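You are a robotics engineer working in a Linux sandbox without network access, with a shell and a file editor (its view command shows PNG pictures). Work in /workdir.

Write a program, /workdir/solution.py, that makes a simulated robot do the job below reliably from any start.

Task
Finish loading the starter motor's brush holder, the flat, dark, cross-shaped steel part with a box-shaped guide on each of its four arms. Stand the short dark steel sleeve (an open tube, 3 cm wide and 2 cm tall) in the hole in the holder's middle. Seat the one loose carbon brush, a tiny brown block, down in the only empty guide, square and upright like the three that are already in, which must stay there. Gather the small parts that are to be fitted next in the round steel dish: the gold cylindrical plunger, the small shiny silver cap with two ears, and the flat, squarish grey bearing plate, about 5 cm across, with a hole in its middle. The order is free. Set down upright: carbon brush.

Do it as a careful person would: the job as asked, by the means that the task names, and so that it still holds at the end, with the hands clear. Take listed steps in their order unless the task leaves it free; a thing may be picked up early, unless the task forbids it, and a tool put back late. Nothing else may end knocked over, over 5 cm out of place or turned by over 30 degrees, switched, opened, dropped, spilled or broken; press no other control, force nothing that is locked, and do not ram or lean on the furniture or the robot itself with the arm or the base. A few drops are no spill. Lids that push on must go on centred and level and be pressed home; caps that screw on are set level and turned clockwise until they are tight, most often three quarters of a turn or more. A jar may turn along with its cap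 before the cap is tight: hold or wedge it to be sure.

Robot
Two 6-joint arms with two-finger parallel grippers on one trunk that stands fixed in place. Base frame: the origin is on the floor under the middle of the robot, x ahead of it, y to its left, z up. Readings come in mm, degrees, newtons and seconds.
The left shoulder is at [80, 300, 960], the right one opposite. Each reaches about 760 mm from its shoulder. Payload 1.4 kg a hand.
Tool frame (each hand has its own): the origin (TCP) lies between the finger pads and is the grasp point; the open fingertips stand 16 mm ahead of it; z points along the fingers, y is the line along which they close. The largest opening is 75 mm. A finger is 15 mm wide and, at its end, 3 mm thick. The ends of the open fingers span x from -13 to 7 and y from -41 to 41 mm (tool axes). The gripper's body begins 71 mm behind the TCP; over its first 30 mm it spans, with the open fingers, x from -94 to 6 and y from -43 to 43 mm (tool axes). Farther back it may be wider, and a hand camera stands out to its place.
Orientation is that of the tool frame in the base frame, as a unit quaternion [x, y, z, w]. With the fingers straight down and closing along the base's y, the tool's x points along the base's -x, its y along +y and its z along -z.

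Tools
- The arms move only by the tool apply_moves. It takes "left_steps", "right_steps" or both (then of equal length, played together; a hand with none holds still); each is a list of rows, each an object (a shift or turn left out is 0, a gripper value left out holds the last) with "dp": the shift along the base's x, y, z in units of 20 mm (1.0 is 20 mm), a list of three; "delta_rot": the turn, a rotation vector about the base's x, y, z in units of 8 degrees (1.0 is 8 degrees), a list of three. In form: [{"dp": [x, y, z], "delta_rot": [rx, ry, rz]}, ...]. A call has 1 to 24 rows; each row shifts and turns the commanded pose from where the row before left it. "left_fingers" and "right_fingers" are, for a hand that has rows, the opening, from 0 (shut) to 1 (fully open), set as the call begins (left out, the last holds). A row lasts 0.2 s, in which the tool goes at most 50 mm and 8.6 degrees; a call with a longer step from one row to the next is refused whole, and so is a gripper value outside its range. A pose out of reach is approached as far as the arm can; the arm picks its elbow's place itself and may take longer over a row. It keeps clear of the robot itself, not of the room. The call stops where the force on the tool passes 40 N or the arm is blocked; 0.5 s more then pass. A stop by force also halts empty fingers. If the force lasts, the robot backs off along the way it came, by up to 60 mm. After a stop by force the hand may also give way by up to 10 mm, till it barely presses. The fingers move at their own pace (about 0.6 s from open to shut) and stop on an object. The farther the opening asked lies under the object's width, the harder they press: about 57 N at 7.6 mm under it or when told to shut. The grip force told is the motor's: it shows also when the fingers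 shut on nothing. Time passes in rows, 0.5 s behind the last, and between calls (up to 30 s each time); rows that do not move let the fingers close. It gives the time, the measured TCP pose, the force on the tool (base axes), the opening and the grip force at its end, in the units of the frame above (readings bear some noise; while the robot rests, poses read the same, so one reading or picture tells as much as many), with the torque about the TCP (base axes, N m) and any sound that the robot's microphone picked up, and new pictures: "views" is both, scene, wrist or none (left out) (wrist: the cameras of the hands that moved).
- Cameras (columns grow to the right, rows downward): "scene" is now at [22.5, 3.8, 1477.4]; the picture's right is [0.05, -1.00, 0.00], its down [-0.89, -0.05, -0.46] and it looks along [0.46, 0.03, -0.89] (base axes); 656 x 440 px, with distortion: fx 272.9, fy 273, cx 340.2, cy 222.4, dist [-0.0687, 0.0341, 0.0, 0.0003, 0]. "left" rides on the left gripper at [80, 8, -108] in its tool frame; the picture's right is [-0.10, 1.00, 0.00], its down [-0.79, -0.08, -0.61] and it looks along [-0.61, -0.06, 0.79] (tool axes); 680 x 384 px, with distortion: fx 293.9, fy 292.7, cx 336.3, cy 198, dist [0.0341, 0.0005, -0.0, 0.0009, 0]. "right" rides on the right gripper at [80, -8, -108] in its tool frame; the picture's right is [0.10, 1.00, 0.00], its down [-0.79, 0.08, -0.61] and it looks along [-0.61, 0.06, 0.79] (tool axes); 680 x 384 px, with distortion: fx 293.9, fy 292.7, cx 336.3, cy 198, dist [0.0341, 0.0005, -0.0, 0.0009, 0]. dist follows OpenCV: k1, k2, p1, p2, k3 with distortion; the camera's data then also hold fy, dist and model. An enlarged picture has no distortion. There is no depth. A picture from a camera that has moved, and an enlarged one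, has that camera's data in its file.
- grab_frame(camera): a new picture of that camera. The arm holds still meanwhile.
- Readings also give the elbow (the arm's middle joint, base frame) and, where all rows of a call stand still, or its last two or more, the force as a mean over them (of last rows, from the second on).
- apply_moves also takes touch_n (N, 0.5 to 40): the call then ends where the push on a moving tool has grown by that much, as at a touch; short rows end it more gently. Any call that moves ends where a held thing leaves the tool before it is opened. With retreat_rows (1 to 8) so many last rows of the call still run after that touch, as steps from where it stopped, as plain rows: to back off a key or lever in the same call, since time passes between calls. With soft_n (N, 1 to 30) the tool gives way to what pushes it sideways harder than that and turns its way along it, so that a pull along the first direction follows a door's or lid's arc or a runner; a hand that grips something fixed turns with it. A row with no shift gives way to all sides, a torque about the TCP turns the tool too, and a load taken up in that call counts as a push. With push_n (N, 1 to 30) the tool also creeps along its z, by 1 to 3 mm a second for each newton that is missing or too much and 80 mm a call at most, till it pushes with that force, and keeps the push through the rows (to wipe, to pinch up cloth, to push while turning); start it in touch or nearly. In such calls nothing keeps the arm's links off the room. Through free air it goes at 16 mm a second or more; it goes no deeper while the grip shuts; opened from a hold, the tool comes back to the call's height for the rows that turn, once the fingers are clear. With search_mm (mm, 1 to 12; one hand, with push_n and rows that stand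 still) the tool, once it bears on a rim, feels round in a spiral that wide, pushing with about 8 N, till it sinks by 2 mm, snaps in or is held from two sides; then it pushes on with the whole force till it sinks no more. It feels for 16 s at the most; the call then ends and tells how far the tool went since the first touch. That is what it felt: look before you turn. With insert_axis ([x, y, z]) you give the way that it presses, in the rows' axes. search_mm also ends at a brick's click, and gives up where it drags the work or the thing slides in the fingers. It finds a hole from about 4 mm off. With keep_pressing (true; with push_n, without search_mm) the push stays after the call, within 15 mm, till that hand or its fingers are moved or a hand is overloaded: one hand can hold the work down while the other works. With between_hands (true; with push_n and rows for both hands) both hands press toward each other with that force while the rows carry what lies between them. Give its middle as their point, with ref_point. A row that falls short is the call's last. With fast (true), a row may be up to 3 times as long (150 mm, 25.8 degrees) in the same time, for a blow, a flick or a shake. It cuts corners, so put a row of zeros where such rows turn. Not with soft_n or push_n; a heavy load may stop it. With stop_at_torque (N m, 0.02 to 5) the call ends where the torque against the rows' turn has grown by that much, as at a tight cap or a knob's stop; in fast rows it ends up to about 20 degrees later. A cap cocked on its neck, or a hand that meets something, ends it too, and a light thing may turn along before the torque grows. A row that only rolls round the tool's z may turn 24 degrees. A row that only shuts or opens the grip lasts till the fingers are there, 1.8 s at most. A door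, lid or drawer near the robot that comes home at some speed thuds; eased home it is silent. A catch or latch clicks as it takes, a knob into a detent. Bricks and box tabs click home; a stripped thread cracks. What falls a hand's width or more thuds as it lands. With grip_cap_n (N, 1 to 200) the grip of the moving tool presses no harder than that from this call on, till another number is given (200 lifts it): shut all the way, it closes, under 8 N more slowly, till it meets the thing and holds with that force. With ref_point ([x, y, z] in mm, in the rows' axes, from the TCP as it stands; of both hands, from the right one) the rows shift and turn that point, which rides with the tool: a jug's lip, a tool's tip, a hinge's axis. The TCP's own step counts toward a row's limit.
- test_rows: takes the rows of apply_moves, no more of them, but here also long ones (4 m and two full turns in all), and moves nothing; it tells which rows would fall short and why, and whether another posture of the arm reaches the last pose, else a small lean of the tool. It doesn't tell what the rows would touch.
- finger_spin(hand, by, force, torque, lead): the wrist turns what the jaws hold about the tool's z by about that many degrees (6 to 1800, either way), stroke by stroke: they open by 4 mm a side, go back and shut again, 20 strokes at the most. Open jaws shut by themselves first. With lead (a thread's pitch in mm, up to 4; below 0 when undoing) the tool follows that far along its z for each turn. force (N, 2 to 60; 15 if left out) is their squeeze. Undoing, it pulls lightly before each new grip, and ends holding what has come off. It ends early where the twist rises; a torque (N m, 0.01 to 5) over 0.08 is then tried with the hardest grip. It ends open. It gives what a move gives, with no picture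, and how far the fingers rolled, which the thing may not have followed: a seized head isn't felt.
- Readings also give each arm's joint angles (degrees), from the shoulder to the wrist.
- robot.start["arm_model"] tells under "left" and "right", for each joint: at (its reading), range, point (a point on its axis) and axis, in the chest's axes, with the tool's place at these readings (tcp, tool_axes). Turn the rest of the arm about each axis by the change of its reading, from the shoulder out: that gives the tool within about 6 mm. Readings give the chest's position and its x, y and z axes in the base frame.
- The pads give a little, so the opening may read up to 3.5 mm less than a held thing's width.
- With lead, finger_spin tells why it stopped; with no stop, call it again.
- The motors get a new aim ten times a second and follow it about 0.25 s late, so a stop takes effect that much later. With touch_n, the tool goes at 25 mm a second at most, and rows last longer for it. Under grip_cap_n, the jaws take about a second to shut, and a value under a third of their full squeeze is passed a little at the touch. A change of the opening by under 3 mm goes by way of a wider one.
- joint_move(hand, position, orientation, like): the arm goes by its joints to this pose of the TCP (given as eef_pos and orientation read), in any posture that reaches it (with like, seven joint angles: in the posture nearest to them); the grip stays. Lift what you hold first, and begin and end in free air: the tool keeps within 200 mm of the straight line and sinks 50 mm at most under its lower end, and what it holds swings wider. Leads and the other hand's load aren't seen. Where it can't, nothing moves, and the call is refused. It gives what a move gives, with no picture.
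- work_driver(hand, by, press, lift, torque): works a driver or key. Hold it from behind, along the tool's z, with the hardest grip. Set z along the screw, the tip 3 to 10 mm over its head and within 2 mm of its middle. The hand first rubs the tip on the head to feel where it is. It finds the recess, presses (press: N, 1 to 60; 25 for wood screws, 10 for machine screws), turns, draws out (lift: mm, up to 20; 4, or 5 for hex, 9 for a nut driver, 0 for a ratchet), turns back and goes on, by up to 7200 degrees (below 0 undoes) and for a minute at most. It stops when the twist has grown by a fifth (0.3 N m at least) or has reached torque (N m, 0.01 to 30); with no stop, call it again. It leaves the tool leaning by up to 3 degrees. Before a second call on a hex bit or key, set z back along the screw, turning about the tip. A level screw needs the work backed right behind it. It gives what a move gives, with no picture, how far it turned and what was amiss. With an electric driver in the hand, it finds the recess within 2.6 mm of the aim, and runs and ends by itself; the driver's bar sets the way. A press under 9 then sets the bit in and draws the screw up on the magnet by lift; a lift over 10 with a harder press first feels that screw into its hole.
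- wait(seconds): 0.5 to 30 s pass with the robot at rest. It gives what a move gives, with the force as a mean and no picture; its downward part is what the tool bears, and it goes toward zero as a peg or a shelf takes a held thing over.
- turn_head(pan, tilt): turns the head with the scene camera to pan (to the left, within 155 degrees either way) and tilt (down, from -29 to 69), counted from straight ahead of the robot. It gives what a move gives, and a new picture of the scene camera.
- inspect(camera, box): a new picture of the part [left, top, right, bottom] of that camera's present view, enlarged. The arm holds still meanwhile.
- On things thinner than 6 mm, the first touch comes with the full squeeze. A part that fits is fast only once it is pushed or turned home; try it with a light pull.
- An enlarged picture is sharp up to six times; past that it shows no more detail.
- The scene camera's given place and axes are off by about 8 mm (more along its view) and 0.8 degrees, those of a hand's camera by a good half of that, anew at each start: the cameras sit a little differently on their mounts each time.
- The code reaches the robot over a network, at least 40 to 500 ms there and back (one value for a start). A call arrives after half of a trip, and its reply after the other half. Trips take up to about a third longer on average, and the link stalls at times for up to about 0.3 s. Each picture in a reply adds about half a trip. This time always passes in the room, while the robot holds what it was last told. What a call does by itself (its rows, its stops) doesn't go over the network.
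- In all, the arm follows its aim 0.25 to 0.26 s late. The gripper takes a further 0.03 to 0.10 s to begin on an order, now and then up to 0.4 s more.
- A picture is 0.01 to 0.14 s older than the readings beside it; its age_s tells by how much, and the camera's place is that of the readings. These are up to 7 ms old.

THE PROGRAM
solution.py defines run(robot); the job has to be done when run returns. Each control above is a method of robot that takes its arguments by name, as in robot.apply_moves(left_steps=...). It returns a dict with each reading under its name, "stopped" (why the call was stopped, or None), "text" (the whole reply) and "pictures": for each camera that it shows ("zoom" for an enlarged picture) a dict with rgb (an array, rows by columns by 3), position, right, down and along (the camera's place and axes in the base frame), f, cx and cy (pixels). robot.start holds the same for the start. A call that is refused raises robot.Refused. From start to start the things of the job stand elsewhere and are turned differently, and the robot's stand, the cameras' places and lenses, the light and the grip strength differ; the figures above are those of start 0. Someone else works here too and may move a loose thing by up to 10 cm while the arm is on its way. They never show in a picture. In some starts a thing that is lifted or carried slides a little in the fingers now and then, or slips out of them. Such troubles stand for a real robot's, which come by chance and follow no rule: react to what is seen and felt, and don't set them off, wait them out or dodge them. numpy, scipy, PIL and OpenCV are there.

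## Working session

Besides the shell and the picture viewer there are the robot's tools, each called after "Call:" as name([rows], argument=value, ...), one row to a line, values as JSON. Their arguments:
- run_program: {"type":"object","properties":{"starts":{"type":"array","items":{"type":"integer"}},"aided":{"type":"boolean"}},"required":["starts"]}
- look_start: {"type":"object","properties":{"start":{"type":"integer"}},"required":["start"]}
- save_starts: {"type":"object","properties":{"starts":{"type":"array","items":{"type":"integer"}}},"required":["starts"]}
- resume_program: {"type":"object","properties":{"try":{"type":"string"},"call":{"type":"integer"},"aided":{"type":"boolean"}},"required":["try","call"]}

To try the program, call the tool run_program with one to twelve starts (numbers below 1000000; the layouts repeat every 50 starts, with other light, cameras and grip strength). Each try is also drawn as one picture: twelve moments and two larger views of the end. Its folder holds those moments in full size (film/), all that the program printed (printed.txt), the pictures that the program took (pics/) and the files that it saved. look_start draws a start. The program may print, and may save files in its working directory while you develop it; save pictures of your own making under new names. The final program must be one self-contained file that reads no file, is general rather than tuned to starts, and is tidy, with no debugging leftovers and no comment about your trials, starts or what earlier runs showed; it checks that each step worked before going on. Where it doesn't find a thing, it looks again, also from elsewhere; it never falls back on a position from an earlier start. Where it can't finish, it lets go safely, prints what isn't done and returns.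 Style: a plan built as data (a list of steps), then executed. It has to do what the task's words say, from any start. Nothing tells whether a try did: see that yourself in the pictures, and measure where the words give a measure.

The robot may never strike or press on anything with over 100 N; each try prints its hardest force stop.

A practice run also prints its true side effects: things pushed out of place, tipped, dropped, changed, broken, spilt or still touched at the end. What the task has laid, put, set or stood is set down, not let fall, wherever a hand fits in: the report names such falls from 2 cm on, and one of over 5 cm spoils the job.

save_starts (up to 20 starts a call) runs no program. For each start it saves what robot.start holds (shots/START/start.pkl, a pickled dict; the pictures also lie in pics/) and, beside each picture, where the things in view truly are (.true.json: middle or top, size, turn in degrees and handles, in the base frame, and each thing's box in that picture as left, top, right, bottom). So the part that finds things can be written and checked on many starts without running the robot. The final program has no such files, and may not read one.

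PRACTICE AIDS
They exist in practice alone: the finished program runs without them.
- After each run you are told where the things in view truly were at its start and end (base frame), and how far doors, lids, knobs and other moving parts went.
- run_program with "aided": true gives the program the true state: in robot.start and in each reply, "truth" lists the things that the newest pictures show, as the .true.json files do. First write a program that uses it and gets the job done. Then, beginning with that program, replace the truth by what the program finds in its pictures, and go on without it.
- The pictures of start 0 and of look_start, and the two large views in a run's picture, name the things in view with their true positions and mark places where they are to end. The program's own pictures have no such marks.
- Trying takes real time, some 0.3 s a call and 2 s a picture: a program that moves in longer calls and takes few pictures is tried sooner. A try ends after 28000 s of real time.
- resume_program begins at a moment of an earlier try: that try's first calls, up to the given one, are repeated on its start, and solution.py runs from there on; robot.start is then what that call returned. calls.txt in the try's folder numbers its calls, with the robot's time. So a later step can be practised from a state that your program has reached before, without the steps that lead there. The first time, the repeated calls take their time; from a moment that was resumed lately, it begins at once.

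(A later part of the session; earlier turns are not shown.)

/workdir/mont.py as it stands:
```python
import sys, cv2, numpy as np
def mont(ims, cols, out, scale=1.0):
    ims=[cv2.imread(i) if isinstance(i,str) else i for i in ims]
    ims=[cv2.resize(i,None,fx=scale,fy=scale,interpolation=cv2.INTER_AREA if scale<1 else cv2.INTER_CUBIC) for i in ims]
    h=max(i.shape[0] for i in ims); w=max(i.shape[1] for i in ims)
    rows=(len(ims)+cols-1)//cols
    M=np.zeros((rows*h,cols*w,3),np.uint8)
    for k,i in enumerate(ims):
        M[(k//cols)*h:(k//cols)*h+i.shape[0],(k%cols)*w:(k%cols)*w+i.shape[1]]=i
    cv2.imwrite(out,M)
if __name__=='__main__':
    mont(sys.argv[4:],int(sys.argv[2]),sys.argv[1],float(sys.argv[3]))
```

```bash
cd /workdir && ls && ls src && wc -l src/*.py
```

```text
base.py
cal.py
calf.py
dev.py
ds.pkl
e1.py
e2.py
e3.py
e4.py
e5.py
e6.py
kin.py
mkds.py
mont.py
obs.pkl
pics
runs
shots
shp.py
solution.py
src
start0
t1.py
t10.py
t11.py
t12.py
t13.py
t14.py
t2.py
t3.py
t4.py
t5.py
t6.py
t7.py
t8.py
t9.py
v
10_geom.py
20_view.py
30_shape.py
40_fit.py
42_search.py
44_parts.py
45_map.py
50_chain.py
   75 src/10_geom.py
   67 src/20_view.py
   87 src/30_shape.py
   90 src/40_fit.py
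   59 src/42_search.py
  162 src/44_parts.py
   88 src/45_map.py
   87 src/50_chain.py
  715 total
```

```bash
cd /workdir && cat src/10_geom.py src/20_view.py src/30_shape.py
```

```text
import time
from dataclasses import dataclass
from itertools import combinations, product

import cv2
import numpy as np
from scipy.spatial import ConvexHull
from scipy.spatial.transform import Rotation

BENCH_Z = 800.0
UP = np.array([0.0, 0.0, 1.0])


# ---------------------------------------------------------------- geometry

def unit(v):
    v = np.asarray(v, float)
    return v / (np.linalg.norm(v, axis=-1, keepdims=True) + 1e-12)


def rot(vec_deg):
    return cv2.Rodrigues(np.radians(np.asarray(vec_deg, float)))[0]


def rotvec(R):
    return Rotation.from_matrix(R).as_rotvec(degrees=True)


def pose(p=(0, 0, 0), R=np.eye(3)):
    T = np.eye(4)
    T[:3, :3], T[:3, 3] = R, p
    return T


def inv(T):
    return pose(-T[:3, :3].T @ T[:3, 3], T[:3, :3].T)


def apply(T, points):
    return np.asarray(points, float) @ T[:3, :3].T + T[:3, 3]


def shifted(T, by):
    return pose(T[:3, 3] + by, T[:3, :3])


def nudged(T, step):
    """T shifted by step[:3] and turned about its own origin by step[3:], both in outer axes."""
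    return pose(T[:3, 3] + step[:3], rot(step[3:]) @ T[:3, :3])


def gap(A, B):
    """The step that nudges B onto A."""
    return np.r_[A[:3, 3] - B[:3, 3], rotvec(A[:3, :3] @ B[:3, :3].T)]


def on_bench(x, y, yaw=0.0):
    return pose((x, y, BENCH_Z), rot((0, 0, yaw)))


def heading(v):
    return np.degrees(np.arctan2(v[1], v[0]))


def wrap(angle, period=360.0):
    return (angle + period / 2) % period - period / 2


def angle_between(a, b):
    return np.degrees(np.arccos(np.clip(unit(a) @ unit(b), -1, 1)))


def apart(a, b):
    return float(np.hypot(a[0] - b[0], a[1] - b[1]))


# ---------------------------------------------------------------- pictures

class View:
    """An undistorted picture with its camera's pose T."""

    def __init__(self, picture):
        self.K = np.array([[picture["f"], 0, picture["cx"]],
                           [0, picture.get("fy", picture["f"]), picture["cy"]], [0, 0, 1.0]])
        self.rgb = np.ascontiguousarray(picture["rgb"])
        if picture.get("dist") is not None:
            self.rgb = cv2.undistort(self.rgb, self.K, np.asarray(picture["dist"], float))
        axes = np.array([picture["right"], picture["down"], picture["along"]]).T
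        self.told = pose(picture["position"], Rotation.from_matrix(axes).as_matrix())
        self.T = self.told
        self.size = self.rgb.shape[1::-1]
        self.log = np.log(self.rgb.astype(np.float32) + 15)
        self.bench = np.median(self.log[::6, ::6], (0, 1))
        self._slopes = {}

    @property
    def eye(self):
        return self.T[:3, 3]

    def project(self, points):
        p = apply(inv(self.T), points) @ self.K.T
        return p[..., :2] / np.maximum(p[..., 2:], 1e-6)

    def inside(self, uv, margin=3):
        return np.all((uv > margin) & (uv < np.array(self.size) - 1 - margin), axis=-1)

    def scale(self, point):
        """Pixels per mm at that point."""
        return self.K[0, 0] / max(apply(inv(self.T), point)[2], 20.0)

    def on_plane(self, uv, z):
        uv = np.asarray(uv, float)
        ray = np.concatenate([uv, np.ones_like(uv[..., :1])], -1) @ np.linalg.inv(self.K).T @ self.T[:3, :3].T
        return self.eye + ray * ((z - self.eye[2]) / np.minimum(ray[..., 2:], -1e-6))

    def plane_map(self, corner, z, mm):
        """Homography from a top view (rows along x, columns along y, mm per pixel) to this picture."""
        grid = np.array([[0, mm, corner[0]], [mm, 0, corner[1]], [0, 0, z], [0, 0, 1.0]])
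        return self.K @ (inv(self.T) @ grid)[:3]

    def top_view(self, image, corner, shape, z=BENCH_Z, mm=1.0):
        return cv2.warpPerspective(image, self.plane_map(corner, z, mm), tuple(shape[::-1]),
                                   flags=cv2.INTER_LINEAR | cv2.WARP_INVERSE_MAP)

    def slopes(self, sigma):
        """Column and row derivatives of the log colours."""
        if sigma not in self._slopes:
            soft = cv2.GaussianBlur(self.log, (0, 0), sigma)
            self._slopes[sigma] = [cv2.Scharr(soft, cv2.CV_32F, *d) / 32 for d in ((1, 0), (0, 1))]
        return self._slopes[sigma]

    def colour(self, points):
        """Mean log colour at those of the points that the picture shows."""
        uv = self.project(np.atleast_2d(points))
        uv = uv[self.inside(uv, 0)]
        return sample(self.log, uv[None])[0].mean(0) if len(uv) else np.full(3, np.nan)


def sample(image, uv):
    uv = uv.astype(np.float32)
    return cv2.remap(image, uv[..., 0], uv[..., 1], cv2.INTER_LINEAR, borderMode=cv2.BORDER_REPLICATE)


# ---------------------------------------------------------------- wire models

class Shape:
    """The edges of a thing, and convex solids that hide the edges behind them."""

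    def __init__(self, spacing):
        self.spacing = spacing
        self.points, self.tangents, self.bright = np.zeros((3, 0, 3))
        self.solids, self.limbs = [], []

    def _add(self, points, tangents, bright=(0, 0, 0)):
        self.points = np.vstack([self.points, points])
        self.tangents = np.vstack([self.tangents, unit(np.broadcast_to(tangents, points.shape))])
        self.bright = np.vstack([self.bright, np.broadcast_to(bright, points.shape)])

    def _stations(self, length):
        n = max(1, round(length / self.spacing))
        return ((np.arange(n) + 0.5) / n)[:, None]

    def line(self, a, b, bright=(0, 0, 0)):
        """bright points to the edge's brighter side, where that is known."""
        a, b = np.asarray(a, float), np.asarray(b, float)
        self._add(a + self._stations(np.linalg.norm(b - a)) * (b - a), b - a, bright)

    def path(self, corners, closed=False):
        for a, b in zip(corners, list(corners[1:]) + list(corners[:1]) * closed):
            self.line(a, b)

    def ring(self, r, centre, bright=0, span=(0, 360), T=np.eye(4)):
        """A circle about the z of T; bright is 1 if it is brighter outside, -1 if inside."""
        a = np.radians(span[0] + (span[1] - span[0]) * self._stations(np.radians(span[1] - span[0]) * r))
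        out = np.c_[np.cos(a), np.sin(a), 0 * a] @ T[:3, :3].T
        self._add(apply(T, centre) + r * out, np.cross(T[:3, 2], out), bright * out)

    def solid(self, corners):
        self.solids.append(np.unique(ConvexHull(corners).equations.round(5), axis=0))

    def block(self, lo, hi, T=np.eye(4)):
        self.solid(apply(T, list(product(*zip(lo, hi)))))

    def box(self, lo, hi, T=np.eye(4)):
        self.block(lo, hi, T)
        for a, b in combinations(product(*zip(lo, hi)), 2):
            if np.count_nonzero(np.subtract(a, b)) == 1:
                self.line(apply(T, a), apply(T, b))

    def drum(self, r0, z0, r1, z1, T=np.eye(4)):
        """A solid of revolution about the z of T; its outline counts as an edge."""
        a = np.radians(np.arange(0, 360, 15))
        self.solid(apply(T, np.vstack([np.c_[r * np.cos(a), r * np.sin(a), z + 0 * a] for r, z in ((r0, z0), (r1, z1))])))
        self.limbs.append((r0, z0, r1, z1, T))

    def outline(self, eye):
        """The edges with the outlines of the drums, hidden or not, from an eye in the thing's frame."""
        parts = [(self.points, self.tangents, self.bright)]
        for r0, z0, r1, z1, T in self.limbs:
            e = apply(inv(T), eye)
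            reach = (r0 + (r1 - r0) * (e[2] - z0) / (z1 - z0)) / max(np.hypot(*e[:2]), 1e-6)
            for side in (-1, 1) if abs(reach) < 0.9 else ():
                a = np.arctan2(e[1], e[0]) + side * np.arccos(reach)
                lo, hi = apply(T, [(r * np.cos(a), r * np.sin(a), z) for r, z in ((r0, z0), (r1, z1))])
                points = lo + self._stations(abs(z1 - z0)) * (hi - lo)
                parts.append((points, np.broadcast_to(unit(hi - lo), points.shape), 0 * points))
        return [np.vstack(column) for column in zip(*parts)]

    def hides(self, points, eye, margin=-0.2):
        """Which points have a solid, grown by margin, between them and the eye."""
        hidden = np.zeros(len(points), bool)
        for planes in self.solids:
            start = points @ planes[:, :3].T + planes[:, 3] - margin
            rate = (eye - points) @ planes[:, :3].T
            t = -start / np.where(np.abs(rate) < 1e-9, 1e-9, rate)
            enter = np.where(rate <= -1e-9, t, 0).max(1)
            hidden |= np.maximum(enter, 0) < np.where(rate > -1e-9, t, 1).min(1)
        return hidden

    def seen(self, T, eye, others=()):
        """Places, directions and bright sides of the visible edges, with the thing at T."""
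        local = apply(inv(T), eye)
        points, tangents, bright = self.outline(local)
        keep = ~self.hides(points, local)
        points = apply(T, points)
        for shape, at in others:
            keep &= ~shape.hides(apply(inv(at), points), apply(inv(at), eye), 0.4)
        return points[keep], tangents[keep] @ T[:3, :3].T, bright[keep] @ T[:3, :3].T
```

```bash
cd /workdir && cat src/40_fit.py src/42_search.py src/44_parts.py
```

```text
# ---------------------------------------------------------------- fitting models to pictures

EDGE_SLOPE = 0.035      # change of log brightness per pixel at which an edge counts half


def edge_offsets(view, points, tangents, bright, reach):
    """For each edge point, the picture's best edge within reach mm across it.

    Gives which points are in view, their normals, the offsets (pixels) and the edges' quality (0 to 1)."""
    uv = view.project(points)
    along = view.project(points + 0.05 * tangents) - uv
    scale = view.scale(points.mean(0))
    keep = view.inside(uv) & (np.linalg.norm(along, axis=1) > 0.012 * scale)
    if not keep.any():
        return keep, np.zeros((0, 2)), np.zeros(0), np.zeros(0)
    uv, along = uv[keep], unit(along[keep])
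    normal = along @ np.array([[0, 1.0], [-1, 0]])
    sign = np.sign(np.sum((view.project(points[keep] + 0.05 * bright[keep]) - uv) * normal, 1).round(4))

    width = max(reach * scale, 1.5)
    steps = np.arange(-np.ceil(2 * width) - 1, np.ceil(2 * width) + 2) / 2
    line = uv[:, None] + steps[:, None] * normal[:, None]
    spread = np.linspace(-1, 1, 5) * np.clip(0.5 * scale, 1, 5)
    du, dv = [np.mean([sample(g, line + s * along[:, None]) for s in spread], 0) for g in view.slopes(0.8)]
    across = du * normal[:, None, :1] + dv * normal[:, None, 1:]
    lengthwise = du * along[:, None, :1] + dv * along[:, None, 1:]
    power, stray = (across ** 2).mean(2), (lengthwise ** 2).mean(2)
    quality = power / (power + 6 * stray + EDGE_SLOPE ** 2)
    quality *= np.where(sign[:, None] * across.mean(2) < 0, 0.2, 1)
    peak = (power[:, 1:-1] >= power[:, :-2]) & (power[:, 1:-1] > power[:, 2:])
    merit = quality[:, 1:-1] * peak
    best = (merit * power[:, 1:-1] ** 0.1 * np.exp(-(steps[1:-1] / width) ** 2)).argmax(1)
    rows = np.arange(len(uv))
    a, b, c = (np.sqrt(power[rows, best + k]) for k in range(3))
    between = np.clip(0.5 * (a - c) / np.minimum(a - 2 * b + c, -1e-9), -0.5, 0.5)
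    return keep, normal, steps[best + 1] + between / 2, merit[rows, best]


def pixel_rates(view, points, normal, pivot):
    """How far each point moves along its normal per mm and degree of a nudge about the pivot."""
    local = apply(inv(view.T), points)
    n = normal * np.diag(view.K)[:2]
    push = np.c_[n, -np.sum(n * local[:, :2], 1) / local[:, 2]] / local[:, 2:] @ view.T[:3, :3].T
    return np.c_[push, np.radians(np.cross(points - pivot, push))]


@dataclass
class Fit:
    T: np.ndarray
    score: float        # share of the visible edges that the picture bears out
    shown: float        # length of the visible edges, mm

    @property
    def p(self):
        return self.T[:3, 3]

    @property
    def yaw(self):
        return heading(self.T[:3, 0])


def fit_shape(view, shape, T, slack, reaches, others=(), prior=None, axes=np.eye(3)):
    """Moves the shape from T onto the picture's edges, looking as far as each of reaches (mm) in turn.

    slack tells how far (mm, degrees) it is likely to lie from the prior, along and about the axes."""
    prior = T if prior is None else prior
    frame = np.kron(np.eye(2), axes)
    stiffness = frame @ np.diag(np.asarray(slack, float) ** -2) @ frame.T
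    score = shown = 0.0
    for reach in reaches:
        points, tangents, bright = shape.seen(T, view.eye, others)
        if len(points) < 8:
            return Fit(T, 0.0, 0.0)
        keep, normal, offset, quality = edge_offsets(view, points, tangents, bright, reach)
        if keep.sum() < 8:
            return Fit(T, 0.0, 0.0)
        scale = view.scale(T[:3, 3])
        rates = pixel_rates(view, points[keep], normal, T[:3, 3])
        width = max(0.4 * reach * scale, 0.7)
        step, pull = np.zeros(6), stiffness @ gap(prior, T)
        for _ in range(4):
            weight = quality / (1 + ((offset - rates @ step) / width) ** 2) ** 2 / (3 * width) ** 2
            step = np.linalg.solve(rates.T * weight @ rates + stiffness, rates.T * weight @ offset + pull)
        T = nudged(T, step)
        tolerance = max(0.25 * scale, 0.9)
        score = float(np.mean(quality * np.exp(-0.5 * ((offset - rates @ step) / tolerance) ** 2)))
        shown = keep.sum() * shape.spacing
    return Fit(T, score, shown)


def edge_field(view, corner, shape, z, mm):
    """The picture's sharp edges seen from above, as vectors of twice their angle, mm per pixel."""
    middle = [*(np.asarray(corner) + np.asarray(shape) * mm / 2), z]
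    fine = int(np.clip(round(view.scale(middle) * mm), 1, 6))
    start, size = np.asarray(corner) - mm * (fine - 1) / (2 * fine), np.asarray(shape) * fine
    top = cv2.GaussianBlur(view.top_view(view.log, start, size, z, mm / fine), (0, 0), 0.7)
    top -= cv2.GaussianBlur(top, (0, 0), 2.5)
    known = cv2.erode(view.top_view(np.ones(view.size[::-1], np.uint8), start, size, z, mm / fine), np.ones((13, 13)))
    dy, dx = (cv2.Scharr(top, cv2.CV_32F, *d) / 32 for d in ((1, 0), (0, 1)))
    power = (dx * dx + dy * dy).mean(2)
    field = np.dstack([(dx * dx - dy * dy).mean(2), 2 * (dx * dy).mean(2)]) * (known / (power + EDGE_SLOPE ** 2))[..., None]
    return cv2.GaussianBlur(cv2.resize(field, tuple(shape[::-1]), interpolation=cv2.INTER_AREA) * fine, (0, 0), 1.0)


def stencil(view, shape, T, z, mm, half, others):
    """What edge_field would show of the shape at T, and the area that it covers."""
    points, tangents, _ = shape.seen(T, view.eye, others)
    flat, ahead = (view.on_plane(view.project(p), z)[:, :2] for p in (points, points + 0.1 * tangents))
    middle = view.on_plane(view.project([*T[:2, 3], z]), z)[:2]
    cells = np.clip(np.round((flat - middle) / mm).astype(int) + half, 0, 2 * half)
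    d = (ahead - flat) * 10
    length = np.linalg.norm(d, axis=1)[:, None] + 1e-6
    field, area = np.zeros((2 * half + 1,) * 2 + (2,), np.float32), np.zeros((2 * half + 1,) * 2, np.float32)
    np.add.at(field, tuple(cells.T), np.c_[d[:, 1] ** 2 - d[:, 0] ** 2, -2 * d[:, 0] * d[:, 1]] / length)
    field = cv2.GaussianBlur(field, (0, 0), 1.0)
    size = np.linalg.norm(field, axis=2, keepdims=True)
    field /= np.sqrt(size + 0.3 * size.max() + 1e-6)
    if len(cells):
        cv2.fillConvexPoly(area, cv2.convexHull(cells[:, ::-1].astype(np.int32)), 1.0)
    return field / (np.linalg.norm(field) + 1e-6), cv2.dilate(area, np.ones((7, 7)))


def sweep(view, shape, rests, centre, reach, mm, others=(), count=3):
    """Tries the shape in each of its resting poses everywhere within reach of centre.

    Gives the count best matches and their poses, at places or in poses well apart."""
    middle = apply(rests[0], shape.points).mean(0)
    z, span = BENCH_Z + middle[2], round(reach / mm)
    slant = apart(view.eye, centre) / max(view.eye[2] - z, 40.0)
    half = int(max(np.max(np.hypot(p[:, 0], p[:, 1]) + slant * np.abs(p[:, 2] - middle[2]) * 1.2)
                   for p in (apply(rest, shape.points) for rest in rests)) / mm) + 5
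    corner = np.asarray(centre[:2], float) - (span + half) * mm
    field = edge_field(view, corner, (2 * (span + half) + 1,) * 2, z, mm)
    energy = (field ** 2).sum(2)
    if energy.max() < 0.02:
        return []
    poses, matches = [on_bench(*centre[:2]) @ rest for rest in rests], []
    for T in poses:
        pattern, area = stencil(view, shape, T, z, mm, half, others)
        around = np.maximum(cv2.matchTemplate(energy, area, cv2.TM_CCORR), 0) + 0.01 * area.sum()
        matches.append(cv2.matchTemplate(field, pattern, cv2.TM_CCORR) / np.sqrt(around + 1e-6))
    matches, found = np.array(matches), []
    for _ in range(count):
        k, i, j = np.unravel_index(matches.argmax(), matches.shape)
        found.append((matches[k, i, j], shifted(poses[k], ((i - span) * mm, (j - span) * mm, 0))))
        alike = [np.linalg.norm(gap(rest, rests[k])[3:]) < 25 for rest in rests]
        matches[alike, max(i - 4, 0):i + 5, max(j - 4, 0):j + 5] = -1
    return found


# ---------------------------------------------------------------- the things of the job (mm, origin under the middle)

RIM_Z, GUIDE_FLOOR_Z, GUIDE_RADIUS, DISH_FLOOR_Z = 13.0, 3.0, 26.0, 13.0
PIGTAIL = np.array([(3.1, 0.6, 8.6), (2.8, 0.9, 10.2), (2.1, 1.5, 11.2), (1.2, 2.1, 11.7), (0.2, 2.7, 11.9),
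                    (-1.0, 3.2, 11.9), (-2.2, 3.5, 11.9)])
RED, YELLOW, BRIGHT = np.array([1, -0.5, -0.5]), np.array([0.5, 0.5, -1]), np.full(3, 1 / 3)


def spin(degrees):
    return pose(R=rot((0, 0, degrees)))


def circle(r, z, count=12):
    return np.array([apply(spin(a), (r, 0, z)) for a in np.arange(count) * 360 / count])


def holder_shape():
    shape, floor = Shape(1.2), 3.5
    near, back, far, inner, outer = 15.7, 35.4, 37.0, 7.0, 8.57
    for T in map(spin, (0, 90, 180, 270)):
        def edge(a, b, bright=(0, 0, 0)):
            shape.line(apply(T, a), apply(T, b), apply(T, bright))

        shape.block((back, -outer, 0), (far, outer, RIM_Z), T)
        edge((far, -outer, RIM_Z), (far, outer, RIM_Z), (-1, 0, 0))
        edge((back, -inner, RIM_Z), (back, inner, RIM_Z), (1, 0, 0))
        edge((far, -outer, floor), (far, outer, floor))
        for s in (-1, 1):
            shape.block((near, s * inner, 0), (far, s * outer, RIM_Z), T)
            edge((near, s * outer, RIM_Z), (far, s * outer, RIM_Z), (0, -s, 0))
            edge((near, s * inner, RIM_Z), (back, s * inner, RIM_Z), (0, s, 0))
            edge((near, s * outer, floor), (far, s * outer, floor))
            for x in (near, far):
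                edge((x, s * outer, floor), (x, s * outer, RIM_Z))
        shape.ring(2.15, (18.1, 18.1, 4.4), -1, T=T)
        shape.ring(16.7, (0, 0, floor), span=(32, 58), T=T)
        shape.ring(33.0, (0, 0, 2.5), span=(17, 73), T=T)
    return shape


def brush_shape():
    shape = Shape(0.6)
    shape.box((-5.4, -5.5, 0.3), (5.4, 5.5, 7.5))
    return shape


def sleeve_shape():
    shape = Shape(1.2)
    shape.drum(15.35, 0.6, 15.35, 17.5)
    for z in (0.6, 17.5):
        shape.ring(15.35, (0, 0, z))
        shape.ring(12.35, (0, 0, z), 1)
    return shape


def cap_shape():
    shape, flange, corner = Shape(1.0), 1.5, 61.0
    shape.drum(10.9, flange, 10.9, 11.6)
    shape.drum(10.9, 11.6, 9.4, 13.1)
    shape.ring(10.9, (0, 0, flange))
    shape.ring(10.9, (0, 0, 11.6), -1)
    shape.ring(9.4, (0, 0, 13.1))
    for T in map(spin, (0, 180)):
        shape.ring(1.8, (17.5, 0, flange), 1, T=T)
        shape.ring(4.45, (17.5, 0, flange), span=(-corner, corner), T=T)
        shape.ring(12.95, (0, 0, flange), span=(corner, 180 - corner), T=T)
        for out in (rot((0, 0, corner))[:, 0], rot((0, 0, -corner))[:, 0]):
            shape.line(apply(T, 12.95 * out + flange * UP), apply(T, 4.45 * out + (17.5, 0, flange)))
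    return shape


def plate_shape():
    shape, top = Shape(1.3), 2.9
    outline = [(-24.4, -16), (-22.7, -19.8), (-18.6, -21.5), (18.6, -21.5), (22.7, -19.8), (24.4, -16), (24.4, 11.2),
               (21.8, 16), (14.7, 20.6), (11.7, 21.5), (-18.6, 21.5), (-22.7, 19.8), (-24.4, 16)]
    shape.path([(x, y, top) for x, y in outline], closed=True)
    for r, z, bright in ((15.9, top, 0), (13.5, 5.5, 0), (9.0, 5.5, 0), (6.2, 4.1, 1)):
        shape.ring(r, (1.5, 2.5, z), bright)
    for x, y in ((-19.3, 13.5), (-17.6, -14.5), (15.5, -15.5)):
        shape.ring(1.6, (x, y, top), 1)
    shape.box((-24.5, -4.2, top), (-22.6, 15.0, 9.0))
    return shape


def plunger_shape():
    shape, axis = Shape(1.3), pose((0, 0, 9.6), rot((0, 90, 0)))
    for r, a, b in ((9.4, -0.9, 35.6), (9.9, -6.7, -0.9), (4.8, -15.8, -6.7), (7.7, -20.5, -15.8)):
        shape.drum(r, a, r, b, axis)
        shape.ring(r, (0, 0, a), T=axis)
        shape.ring(r, (0, 0, b), T=axis)
    shape.box((-35.8, -4.1, 8.7), (-20.5, 4.1, 10.5))
    return shape


def dish_shape():
    shape = Shape(4.0)
    shape.ring(74.0, (0, 0, 41.5))
    shape.ring(63.0, (0, 0, 13.0))
    for T in map(spin, range(0, 360, 20)):
        shape.solid(apply(T, [(r + d, s * r * 0.176, z) for r, z in ((63.5, 5), (71, 40)) for d in (0, 1) for s in (-1, 1)]))
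    return shape


def finger_shape(opening):
    """The fingers' outlines, in the tool frame."""
    shape = Shape(0.8)
    for s in (-1, 1):
        def at(*corners):
            return [(x, s * (opening / 2 + y), z) for x, y, z in corners]

        for _ in range(3):
            shape.path(at((7, 0.2, 16), (7, 2.6, 16)))
        shape.path(at((7, 3.27, 14), (7, 7.75, -10.8), (7, 13.55, -25)))
        shape.path(at((7, -0.1, 15), (7, 1.36, -20)))
        if opening > 25:
            shape.path(at((6, -0.1, 16), (-4, -0.1, 16), (-26.5, 0.2, -10)))
    return shape


@dataclass(eq=False)
class Kind:
    """How a thing looks and lies."""
    name: str
    shape: Shape
    radius: float
    height: float
    grain: float            # mm per cell of the search for it
    headings: range
    mark: tuple = None      # points on it, a colour, and by how much they stand out from the bench in that colour

    def rests(self):
        return [spin(a) for a in self.headings]

    def tint(self, view, T):
        """How far (0 to 1) the picture shows the thing's telltale colour."""
        if self.mark is None:
            return 1.0
        points, colour, contrast = self.mark
        return float(np.clip(np.nan_to_num((view.colour(apply(T, points)) - view.bench) @ colour / contrast), 0, 1))


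HOLDER = Kind("brush holder", holder_shape(), 38, 17, 1.3, range(0, 90, 6))
BRUSH = Kind("carbon brush", brush_shape(), 8, 14, 0.6, range(0, 360, 15), (PIGTAIL, RED, 0.45))
SLEEVE = Kind("sleeve", sleeve_shape(), 15.5, 18, 0.9, range(1), (circle(5, 17), -BRIGHT, 0.3))
CAP = Kind("cap", cap_shape(), 22, 13, 0.9, range(0, 180, 15), (circle(5, 13), BRIGHT, 0.6))
PLATE = Kind("bearing plate", plate_shape(), 32, 9, 1.1, range(0, 360, 8))
PLUNGER = Kind("plunger", plunger_shape(), 37, 19.5, 1.3, range(0, 360, 6), ([(x, 0, 12) for x in range(5, 32, 4)], YELLOW, 0.4))
DISH = Kind("dish", dish_shape(), 75, 42, 2.5, range(1))
KINDS = (HOLDER, DISH, PLUNGER, PLATE, CAP, SLEEVE, BRUSH)


def recognise(view, kind, centre, reach, slack=0.3, rests=None, others=(), count=4):
    """Fits of the kind within reach of centre, the best first; slack (mm) is the doubt about the bench's height."""
    fits = []
    mm = max(kind.grain, 0.9 / view.scale([*centre[:2], BENCH_Z]))
    for _, T in sweep(view, kind.shape, rests or kind.rests(), centre, reach, mm, others, count):
        fit = fit_shape(view, kind.shape, T, (5, 5, slack, 0.3, 0.3, 8), mm * np.array([1.6, 1.2, 1, 0.7, 0.5]), others)
        fit.tint = kind.tint(view, fit.T)
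        fits.append(fit)
    return sorted(fits, key=lambda fit: -fit.score * fit.tint)
```

```bash
cd /workdir && cat src/45_map.py src/50_chain.py; cat dev.py; cat t14.py
```

```text
# ---------------------------------------------------------------- the bench's own pattern as a map

class BenchMap:
    """A top view of the bench's mottling, by which a hand camera finds its true pose."""
    CORNER, SHAPE, PATCH = np.array([200, -620]), (580, 1240), 16

    def __init__(self, views):
        total, self.cover = np.zeros(self.SHAPE + (2,), np.float32), np.zeros(self.SHAPE, np.float32)
        for view in views:
            pattern, known = self.pattern(view, np.ones(view.size[::-1], np.uint8))
            total += pattern
            self.cover += known
        self.image = total / np.maximum(self.cover, 1)[..., None]

    def pattern(self, view, mask):
        """Local contrast in brightness and hue, seen from above, and where it is known."""
        known = cv2.erode(view.top_view(mask, self.CORNER, self.SHAPE), np.ones((3, 3))).astype(np.float32)
        top = view.top_view(cv2.GaussianBlur(view.log, (0, 0), 0.7), self.CORNER, self.SHAPE)
        top = np.dstack([top.mean(2), 2 * (top[..., 0] - top[..., 2])]) * known[..., None]
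        fine, wide = (cv2.GaussianBlur(top, (0, 0), s) / (cv2.GaussianBlur(known, (0, 0), s)[..., None] + 1e-4)
                      for s in (1.5, 6))
        return np.tanh((fine - wide) / 0.06) * known[..., None], known

    def matches(self, view, mask, reach):
        """Bench points, and the pixels at which the view shows them."""
        pattern, known = self.pattern(view, mask)
        half, edge = self.PATCH, self.PATCH + reach
        whole = cv2.erode(known * np.minimum(self.cover, 1), np.ones((2 * half + 1,) * 2))
        spots = np.argwhere(whole[edge:-edge:10, edge:-edge:10] > 0) * 10 + edge
        to_picture = view.plane_map(self.CORNER, BENCH_Z, 1.0)
        points, pixels = [], []
        for i, j in spots[np.linspace(0, len(spots) - 1, min(len(spots), 300)).astype(int)]:
            match = cv2.matchTemplate(self.image[i - edge:i + edge + 1, j - edge:j + edge + 1],
                                      pattern[i - half:i + half + 1, j - half:j + half + 1], cv2.TM_CCORR_NORMED)
            _, best, _, (b, a) = cv2.minMaxLoc(match)
            if best > 0.4 and 0 < a < 2 * reach and 0 < b < 2 * reach:
                fine = [0.5 * (lo - hi) / min(lo - 2 * best + hi, -1e-6)
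                        for lo, hi in (match[a - 1:a + 2:2, b], match[a, b - 1:b + 2:2])]
                points.append([*(self.CORNER + (i + a - reach, j + b - reach) + fine), BENCH_Z])
                u = to_picture @ (j, i, 1)
                pixels.append(u[:2] / u[2])
        return np.array(points), np.array(pixels)

    def locate(self, view, mask, pivot, covariance):
        """How to nudge the view about the pivot onto the pattern, and the information (inverse covariance) in that.

        covariance tells how far off the view may be. None if the pattern isn't found."""
        start, step, prior = view.T, np.zeros(6), np.linalg.inv(covariance)
        lever = np.sqrt(np.trace(covariance[:3, :3])) + 3 * np.sqrt(np.trace(covariance[3:, 3:]))
        for reach in (int(np.clip(2 * lever, 7, 36)), 4):
            points, pixels = self.matches(view, mask, reach)
            if len(points) < 15:
                break
            points, pixels = np.repeat(points, 2, 0), pixels.ravel()
            normals = np.tile(np.eye(2), (len(points) // 2, 1))
            tolerance = np.array([0.45 * view.scale(p) for p in points]) + 0.15
            for attempt in range(4):
                rates = -pixel_rates(view, points, normals, pivot + step[:3]) / tolerance[:, None]
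                miss = (pixels - view.project(points[::2]).ravel()) / tolerance + rates @ step
                if attempt == 0 and reach > 4:
                    step = consensus(rates, miss, prior)
                weight = np.repeat((1 + ((miss - rates @ step) ** 2).reshape(-1, 2).sum(1) / 2) ** -2, 2)
                information = rates.T * weight @ rates / 3
                evidence = rates.T * weight @ miss / 3
                step = np.linalg.solve(information + prior, evidence)
                view.T = nudged(pose(pivot), step) @ pose(-pivot) @ start
        view.T = start
        if len(points) < 30 or weight.sum() < max(30, 0.2 * len(weight)) or step @ prior @ step > 40:
            return None
        self.stats = weight.sum() / 2, len(weight) / 2, step @ prior @ step
        return np.linalg.solve(information + 1e-6 * prior, evidence), information


def consensus(rates, miss, prior):
    """The step that explains most of the matches (pairs of rows), from those that a few of them suggest."""
    rng = np.random.default_rng(0)
    best, most = np.zeros(6), 0.0
    for _ in range(150):
        rows = (2 * rng.integers(len(miss) // 2, size=(3, 1)) + [0, 1]).ravel()
        for _ in range(2):
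            step = np.linalg.solve(rates[rows].T @ rates[rows] + prior, rates[rows].T @ miss[rows])
            agree = ((miss - rates @ step) ** 2).reshape(-1, 2).sum(1) < 9
            rows = np.repeat(agree, 2)
        merit = agree.sum() - 0.3 * step @ prior @ step
        if merit > most:
            best, most = step, merit
    return best


# ---------------------------------------------------------------- an arm's geometry

class Chain:
    """An arm's six joints, and an estimate of how its true pose differs from the motors' readings."""
    JOINTS = [0, 1, 3, 4, 5, 6]
    LEAST_ELBOW = 41.0      # a straighter arm follows its commands badly

    def __init__(self, start, side):
        model = start["arm_model"][side]
        chest = pose(start["chest position"], np.array(start["chest axes"]).T)
        self.at, self.limits, points, axes = (np.array(model[key], float)[self.JOINTS]
                                              for key in ("at", "range", "point", "axis"))
        self.limits[2, 0] = self.LEAST_ELBOW
        self.points, self.axes = apply(chest, points), unit(axes @ chest[:3, :3].T)
        self.tool = chest @ pose(model["tcp"], Rotation.from_matrix(np.array(model["tool_axes"]).T).as_matrix())
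        square = np.r_[0, self.at[1:4], 90, 0]
        self.at, (self.tool, self.points, self.axes) = square, self.posed(square)
        self.wrist = self.points[5] + self.axes[5] * ((self.points[4] - self.points[5]) @ self.axes[5])
        self.wrist_frame = Rotation.from_matrix(self.axes[3:].T * (1, 1, -1)).as_matrix()
        # The errors: six joint offsets, a shift of the base and a turn of the hand about the TCP.
        self.error = np.zeros(12)
        self.doubt = np.diag(np.array([1, 1, 1, 2.5, 2, 3.5, 12, 10, 4, 0.6, 0.6, 0.6]) ** 2)
        self.last_fixed = None

    def posed(self, q):
        """The tool's pose, and each joint's point and axis, at the joint angles q."""
        T, points, axes = np.eye(4), np.zeros((6, 3)), np.zeros((6, 3))
        for k in range(6):
            points[k], axes[k] = apply(T, self.points[k]), T[:3, :3] @ self.axes[k]
            R = rot(self.axes[k] * (q[k] - self.at[k]))
            T = T @ pose(self.points[k] - R @ self.points[k], R)
        return T @ self.tool, points, axes

    def forward(self, q):
        return self.posed(q)[0]

    def inverse(self, T):
        """Joint angles for the pose, whatever their limits; None if it is out of reach."""
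        move = T @ inv(self.tool)
        out = apply(move, self.wrist) - self.points[0]
        turn = heading(out) - heading(self.wrist - self.points[0])
        M = self.wrist_frame.T @ rot((0, 0, -turn)) @ move[:3, :3] @ self.wrist_frame
        pitch, swing, roll = np.arctan2(-M[1, 2], M[2, 2]), np.arcsin(M[0, 2]), np.arctan2(M[0, 1], M[0, 0])
        shoulder, elbow, fore, wrist = (np.vstack([self.points[1:4], self.wrist]) - self.points[0]) @ (1j, 0, 1)
        target = rot((0, 0, -turn)) @ out @ (1j, 0, 1)
        upper, lower, span = elbow - shoulder, fore - elbow, target - shoulder - (wrist - fore) * np.exp(1j * pitch)
        cosine = (abs(span) ** 2 - abs(upper) ** 2 - abs(lower) ** 2) / (2 * abs(upper * lower))
        if abs(cosine) > 1:
            return None
        bend = np.arccos(cosine) - np.angle(lower / upper)
        lift = np.angle(span / (upper + lower * np.exp(1j * bend)))
        return self.at + np.r_[turn, np.degrees([lift, bend, pitch - lift - bend, swing, roll])]

    def true_pose(self, q):
        return shifted(self.forward(q + self.error[:6]), self.error[6:9]) @ pose(R=rot(self.error[9:]))

    def solve(self, T):
        """The readings at which the tool truly stands at T; None if it is out of reach."""
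        q = self.inverse(shifted(T, -self.error[6:9]) @ pose(R=rot(-self.error[9:])))
        return None if q is None else q - self.error[:6]

    def room(self, q):
        """Degrees to the nearest joint limit."""
        return -90.0 if q is None else float(np.minimum(q - self.limits[:, 0], self.limits[:, 1] - q).min())

    def spread(self, q):
        """The true pose's nudge per unit of each error, and the errors' covariance on coming to q."""
        T, points, axes = self.posed(q + self.error[:6])
        rates = np.vstack([np.radians(np.cross(axes, T[:3, 3] - points)).T, axes.T])
        moved = 0.0 if self.last_fixed is None else np.linalg.norm((q - self.last_fixed)[:5]) / 30
        drift = np.r_[np.full(6, 0.1), np.full(3, 0.4), np.full(3, 0.06)] ** 2 * (0.3 + moved)
        return np.c_[rates, np.eye(6, 3), np.vstack([np.zeros((3, 3)), T[:3, :3]])], self.doubt + np.diag(drift)

    def covariance(self, q):
        rates, doubt = self.spread(q)
        return rates @ doubt @ rates.T

    def learn(self, q, T, information):
        """Takes in that the tool truly stood at T, with that inverse covariance, at the readings q."""
        before = self.error.copy()
        for _ in range(3):
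            rates, doubt = self.spread(q)
            gain = doubt @ rates.T @ np.linalg.solve(information @ rates @ doubt @ rates.T + np.eye(6), information)
            self.error = before + gain @ (gap(T, self.true_pose(q)) + rates @ (self.error - before))
        self.doubt, self.last_fixed = doubt - gain @ rates @ doubt, q
import glob,pickle,os
for _f in sorted(glob.glob('/workdir/src/*.py')): exec(compile(open(_f).read(),_f,'exec'))
from mont import mont
np.set_printoptions(precision=2,suppress=True,linewidth=200,floatmode='fixed',sign=' ')
def draw(view,items,z=2,crop=None,gain=1.4):
    im=cv2.resize(cv2.convertScaleAbs(view.rgb[...,::-1],alpha=gain),None,fx=z,fy=z,interpolation=cv2.INTER_CUBIC);allp=[]
    for it,col in zip(items,[(0,255,0),(0,255,255),(255,255,0),(255,0,255),(0,0,255),(255,128,0)]*3):
        P=it[0].seen(it[1],view.eye,it[2] if len(it)>2 else ())[0]
        if not len(P):continue
        uv=(view.project(P)+.5)*z-.5;allp.append(uv)
        for u,v in uv:
            if abs(u)<1e4 and abs(v)<1e4: cv2.circle(im,(int(u*16),int(v*16)),12,col,-1,cv2.LINE_AA,4)
    if crop:
        c=np.vstack(allp);c=(c.min(0)+c.max(0))/2
        im=cv2.getRectSubPix(im,crop,(float(c[0]),float(c[1])))
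    return im
from dev import *
rng=np.random.default_rng(0)
for s in(0,3,17):
  S=pickle.load(open(f'shots/{s}/start.pkl','rb'))
  for h in('left','right'):
    c=Chain(S,h);e=[];t=time.time()
    for _ in range(200):
        q=rng.uniform([-60,0,42,-30,30,-115],[60,70,130,88,150,115]);e.append(c.inverse(c.forward(q))-q)
    T=pose(S[h+'_eef_pos'],Rotation.from_quat(S[h+'_orientation']).as_matrix())
    print(np.abs(e).max(0),np.percentile(np.abs(e),90,axis=0),c.inverse(T)-np.array(S[h+'_joint angles'])[c.JOINTS],gap(c.forward(c.inverse(T)),T)[:3],round(time.time()-t,2))
```

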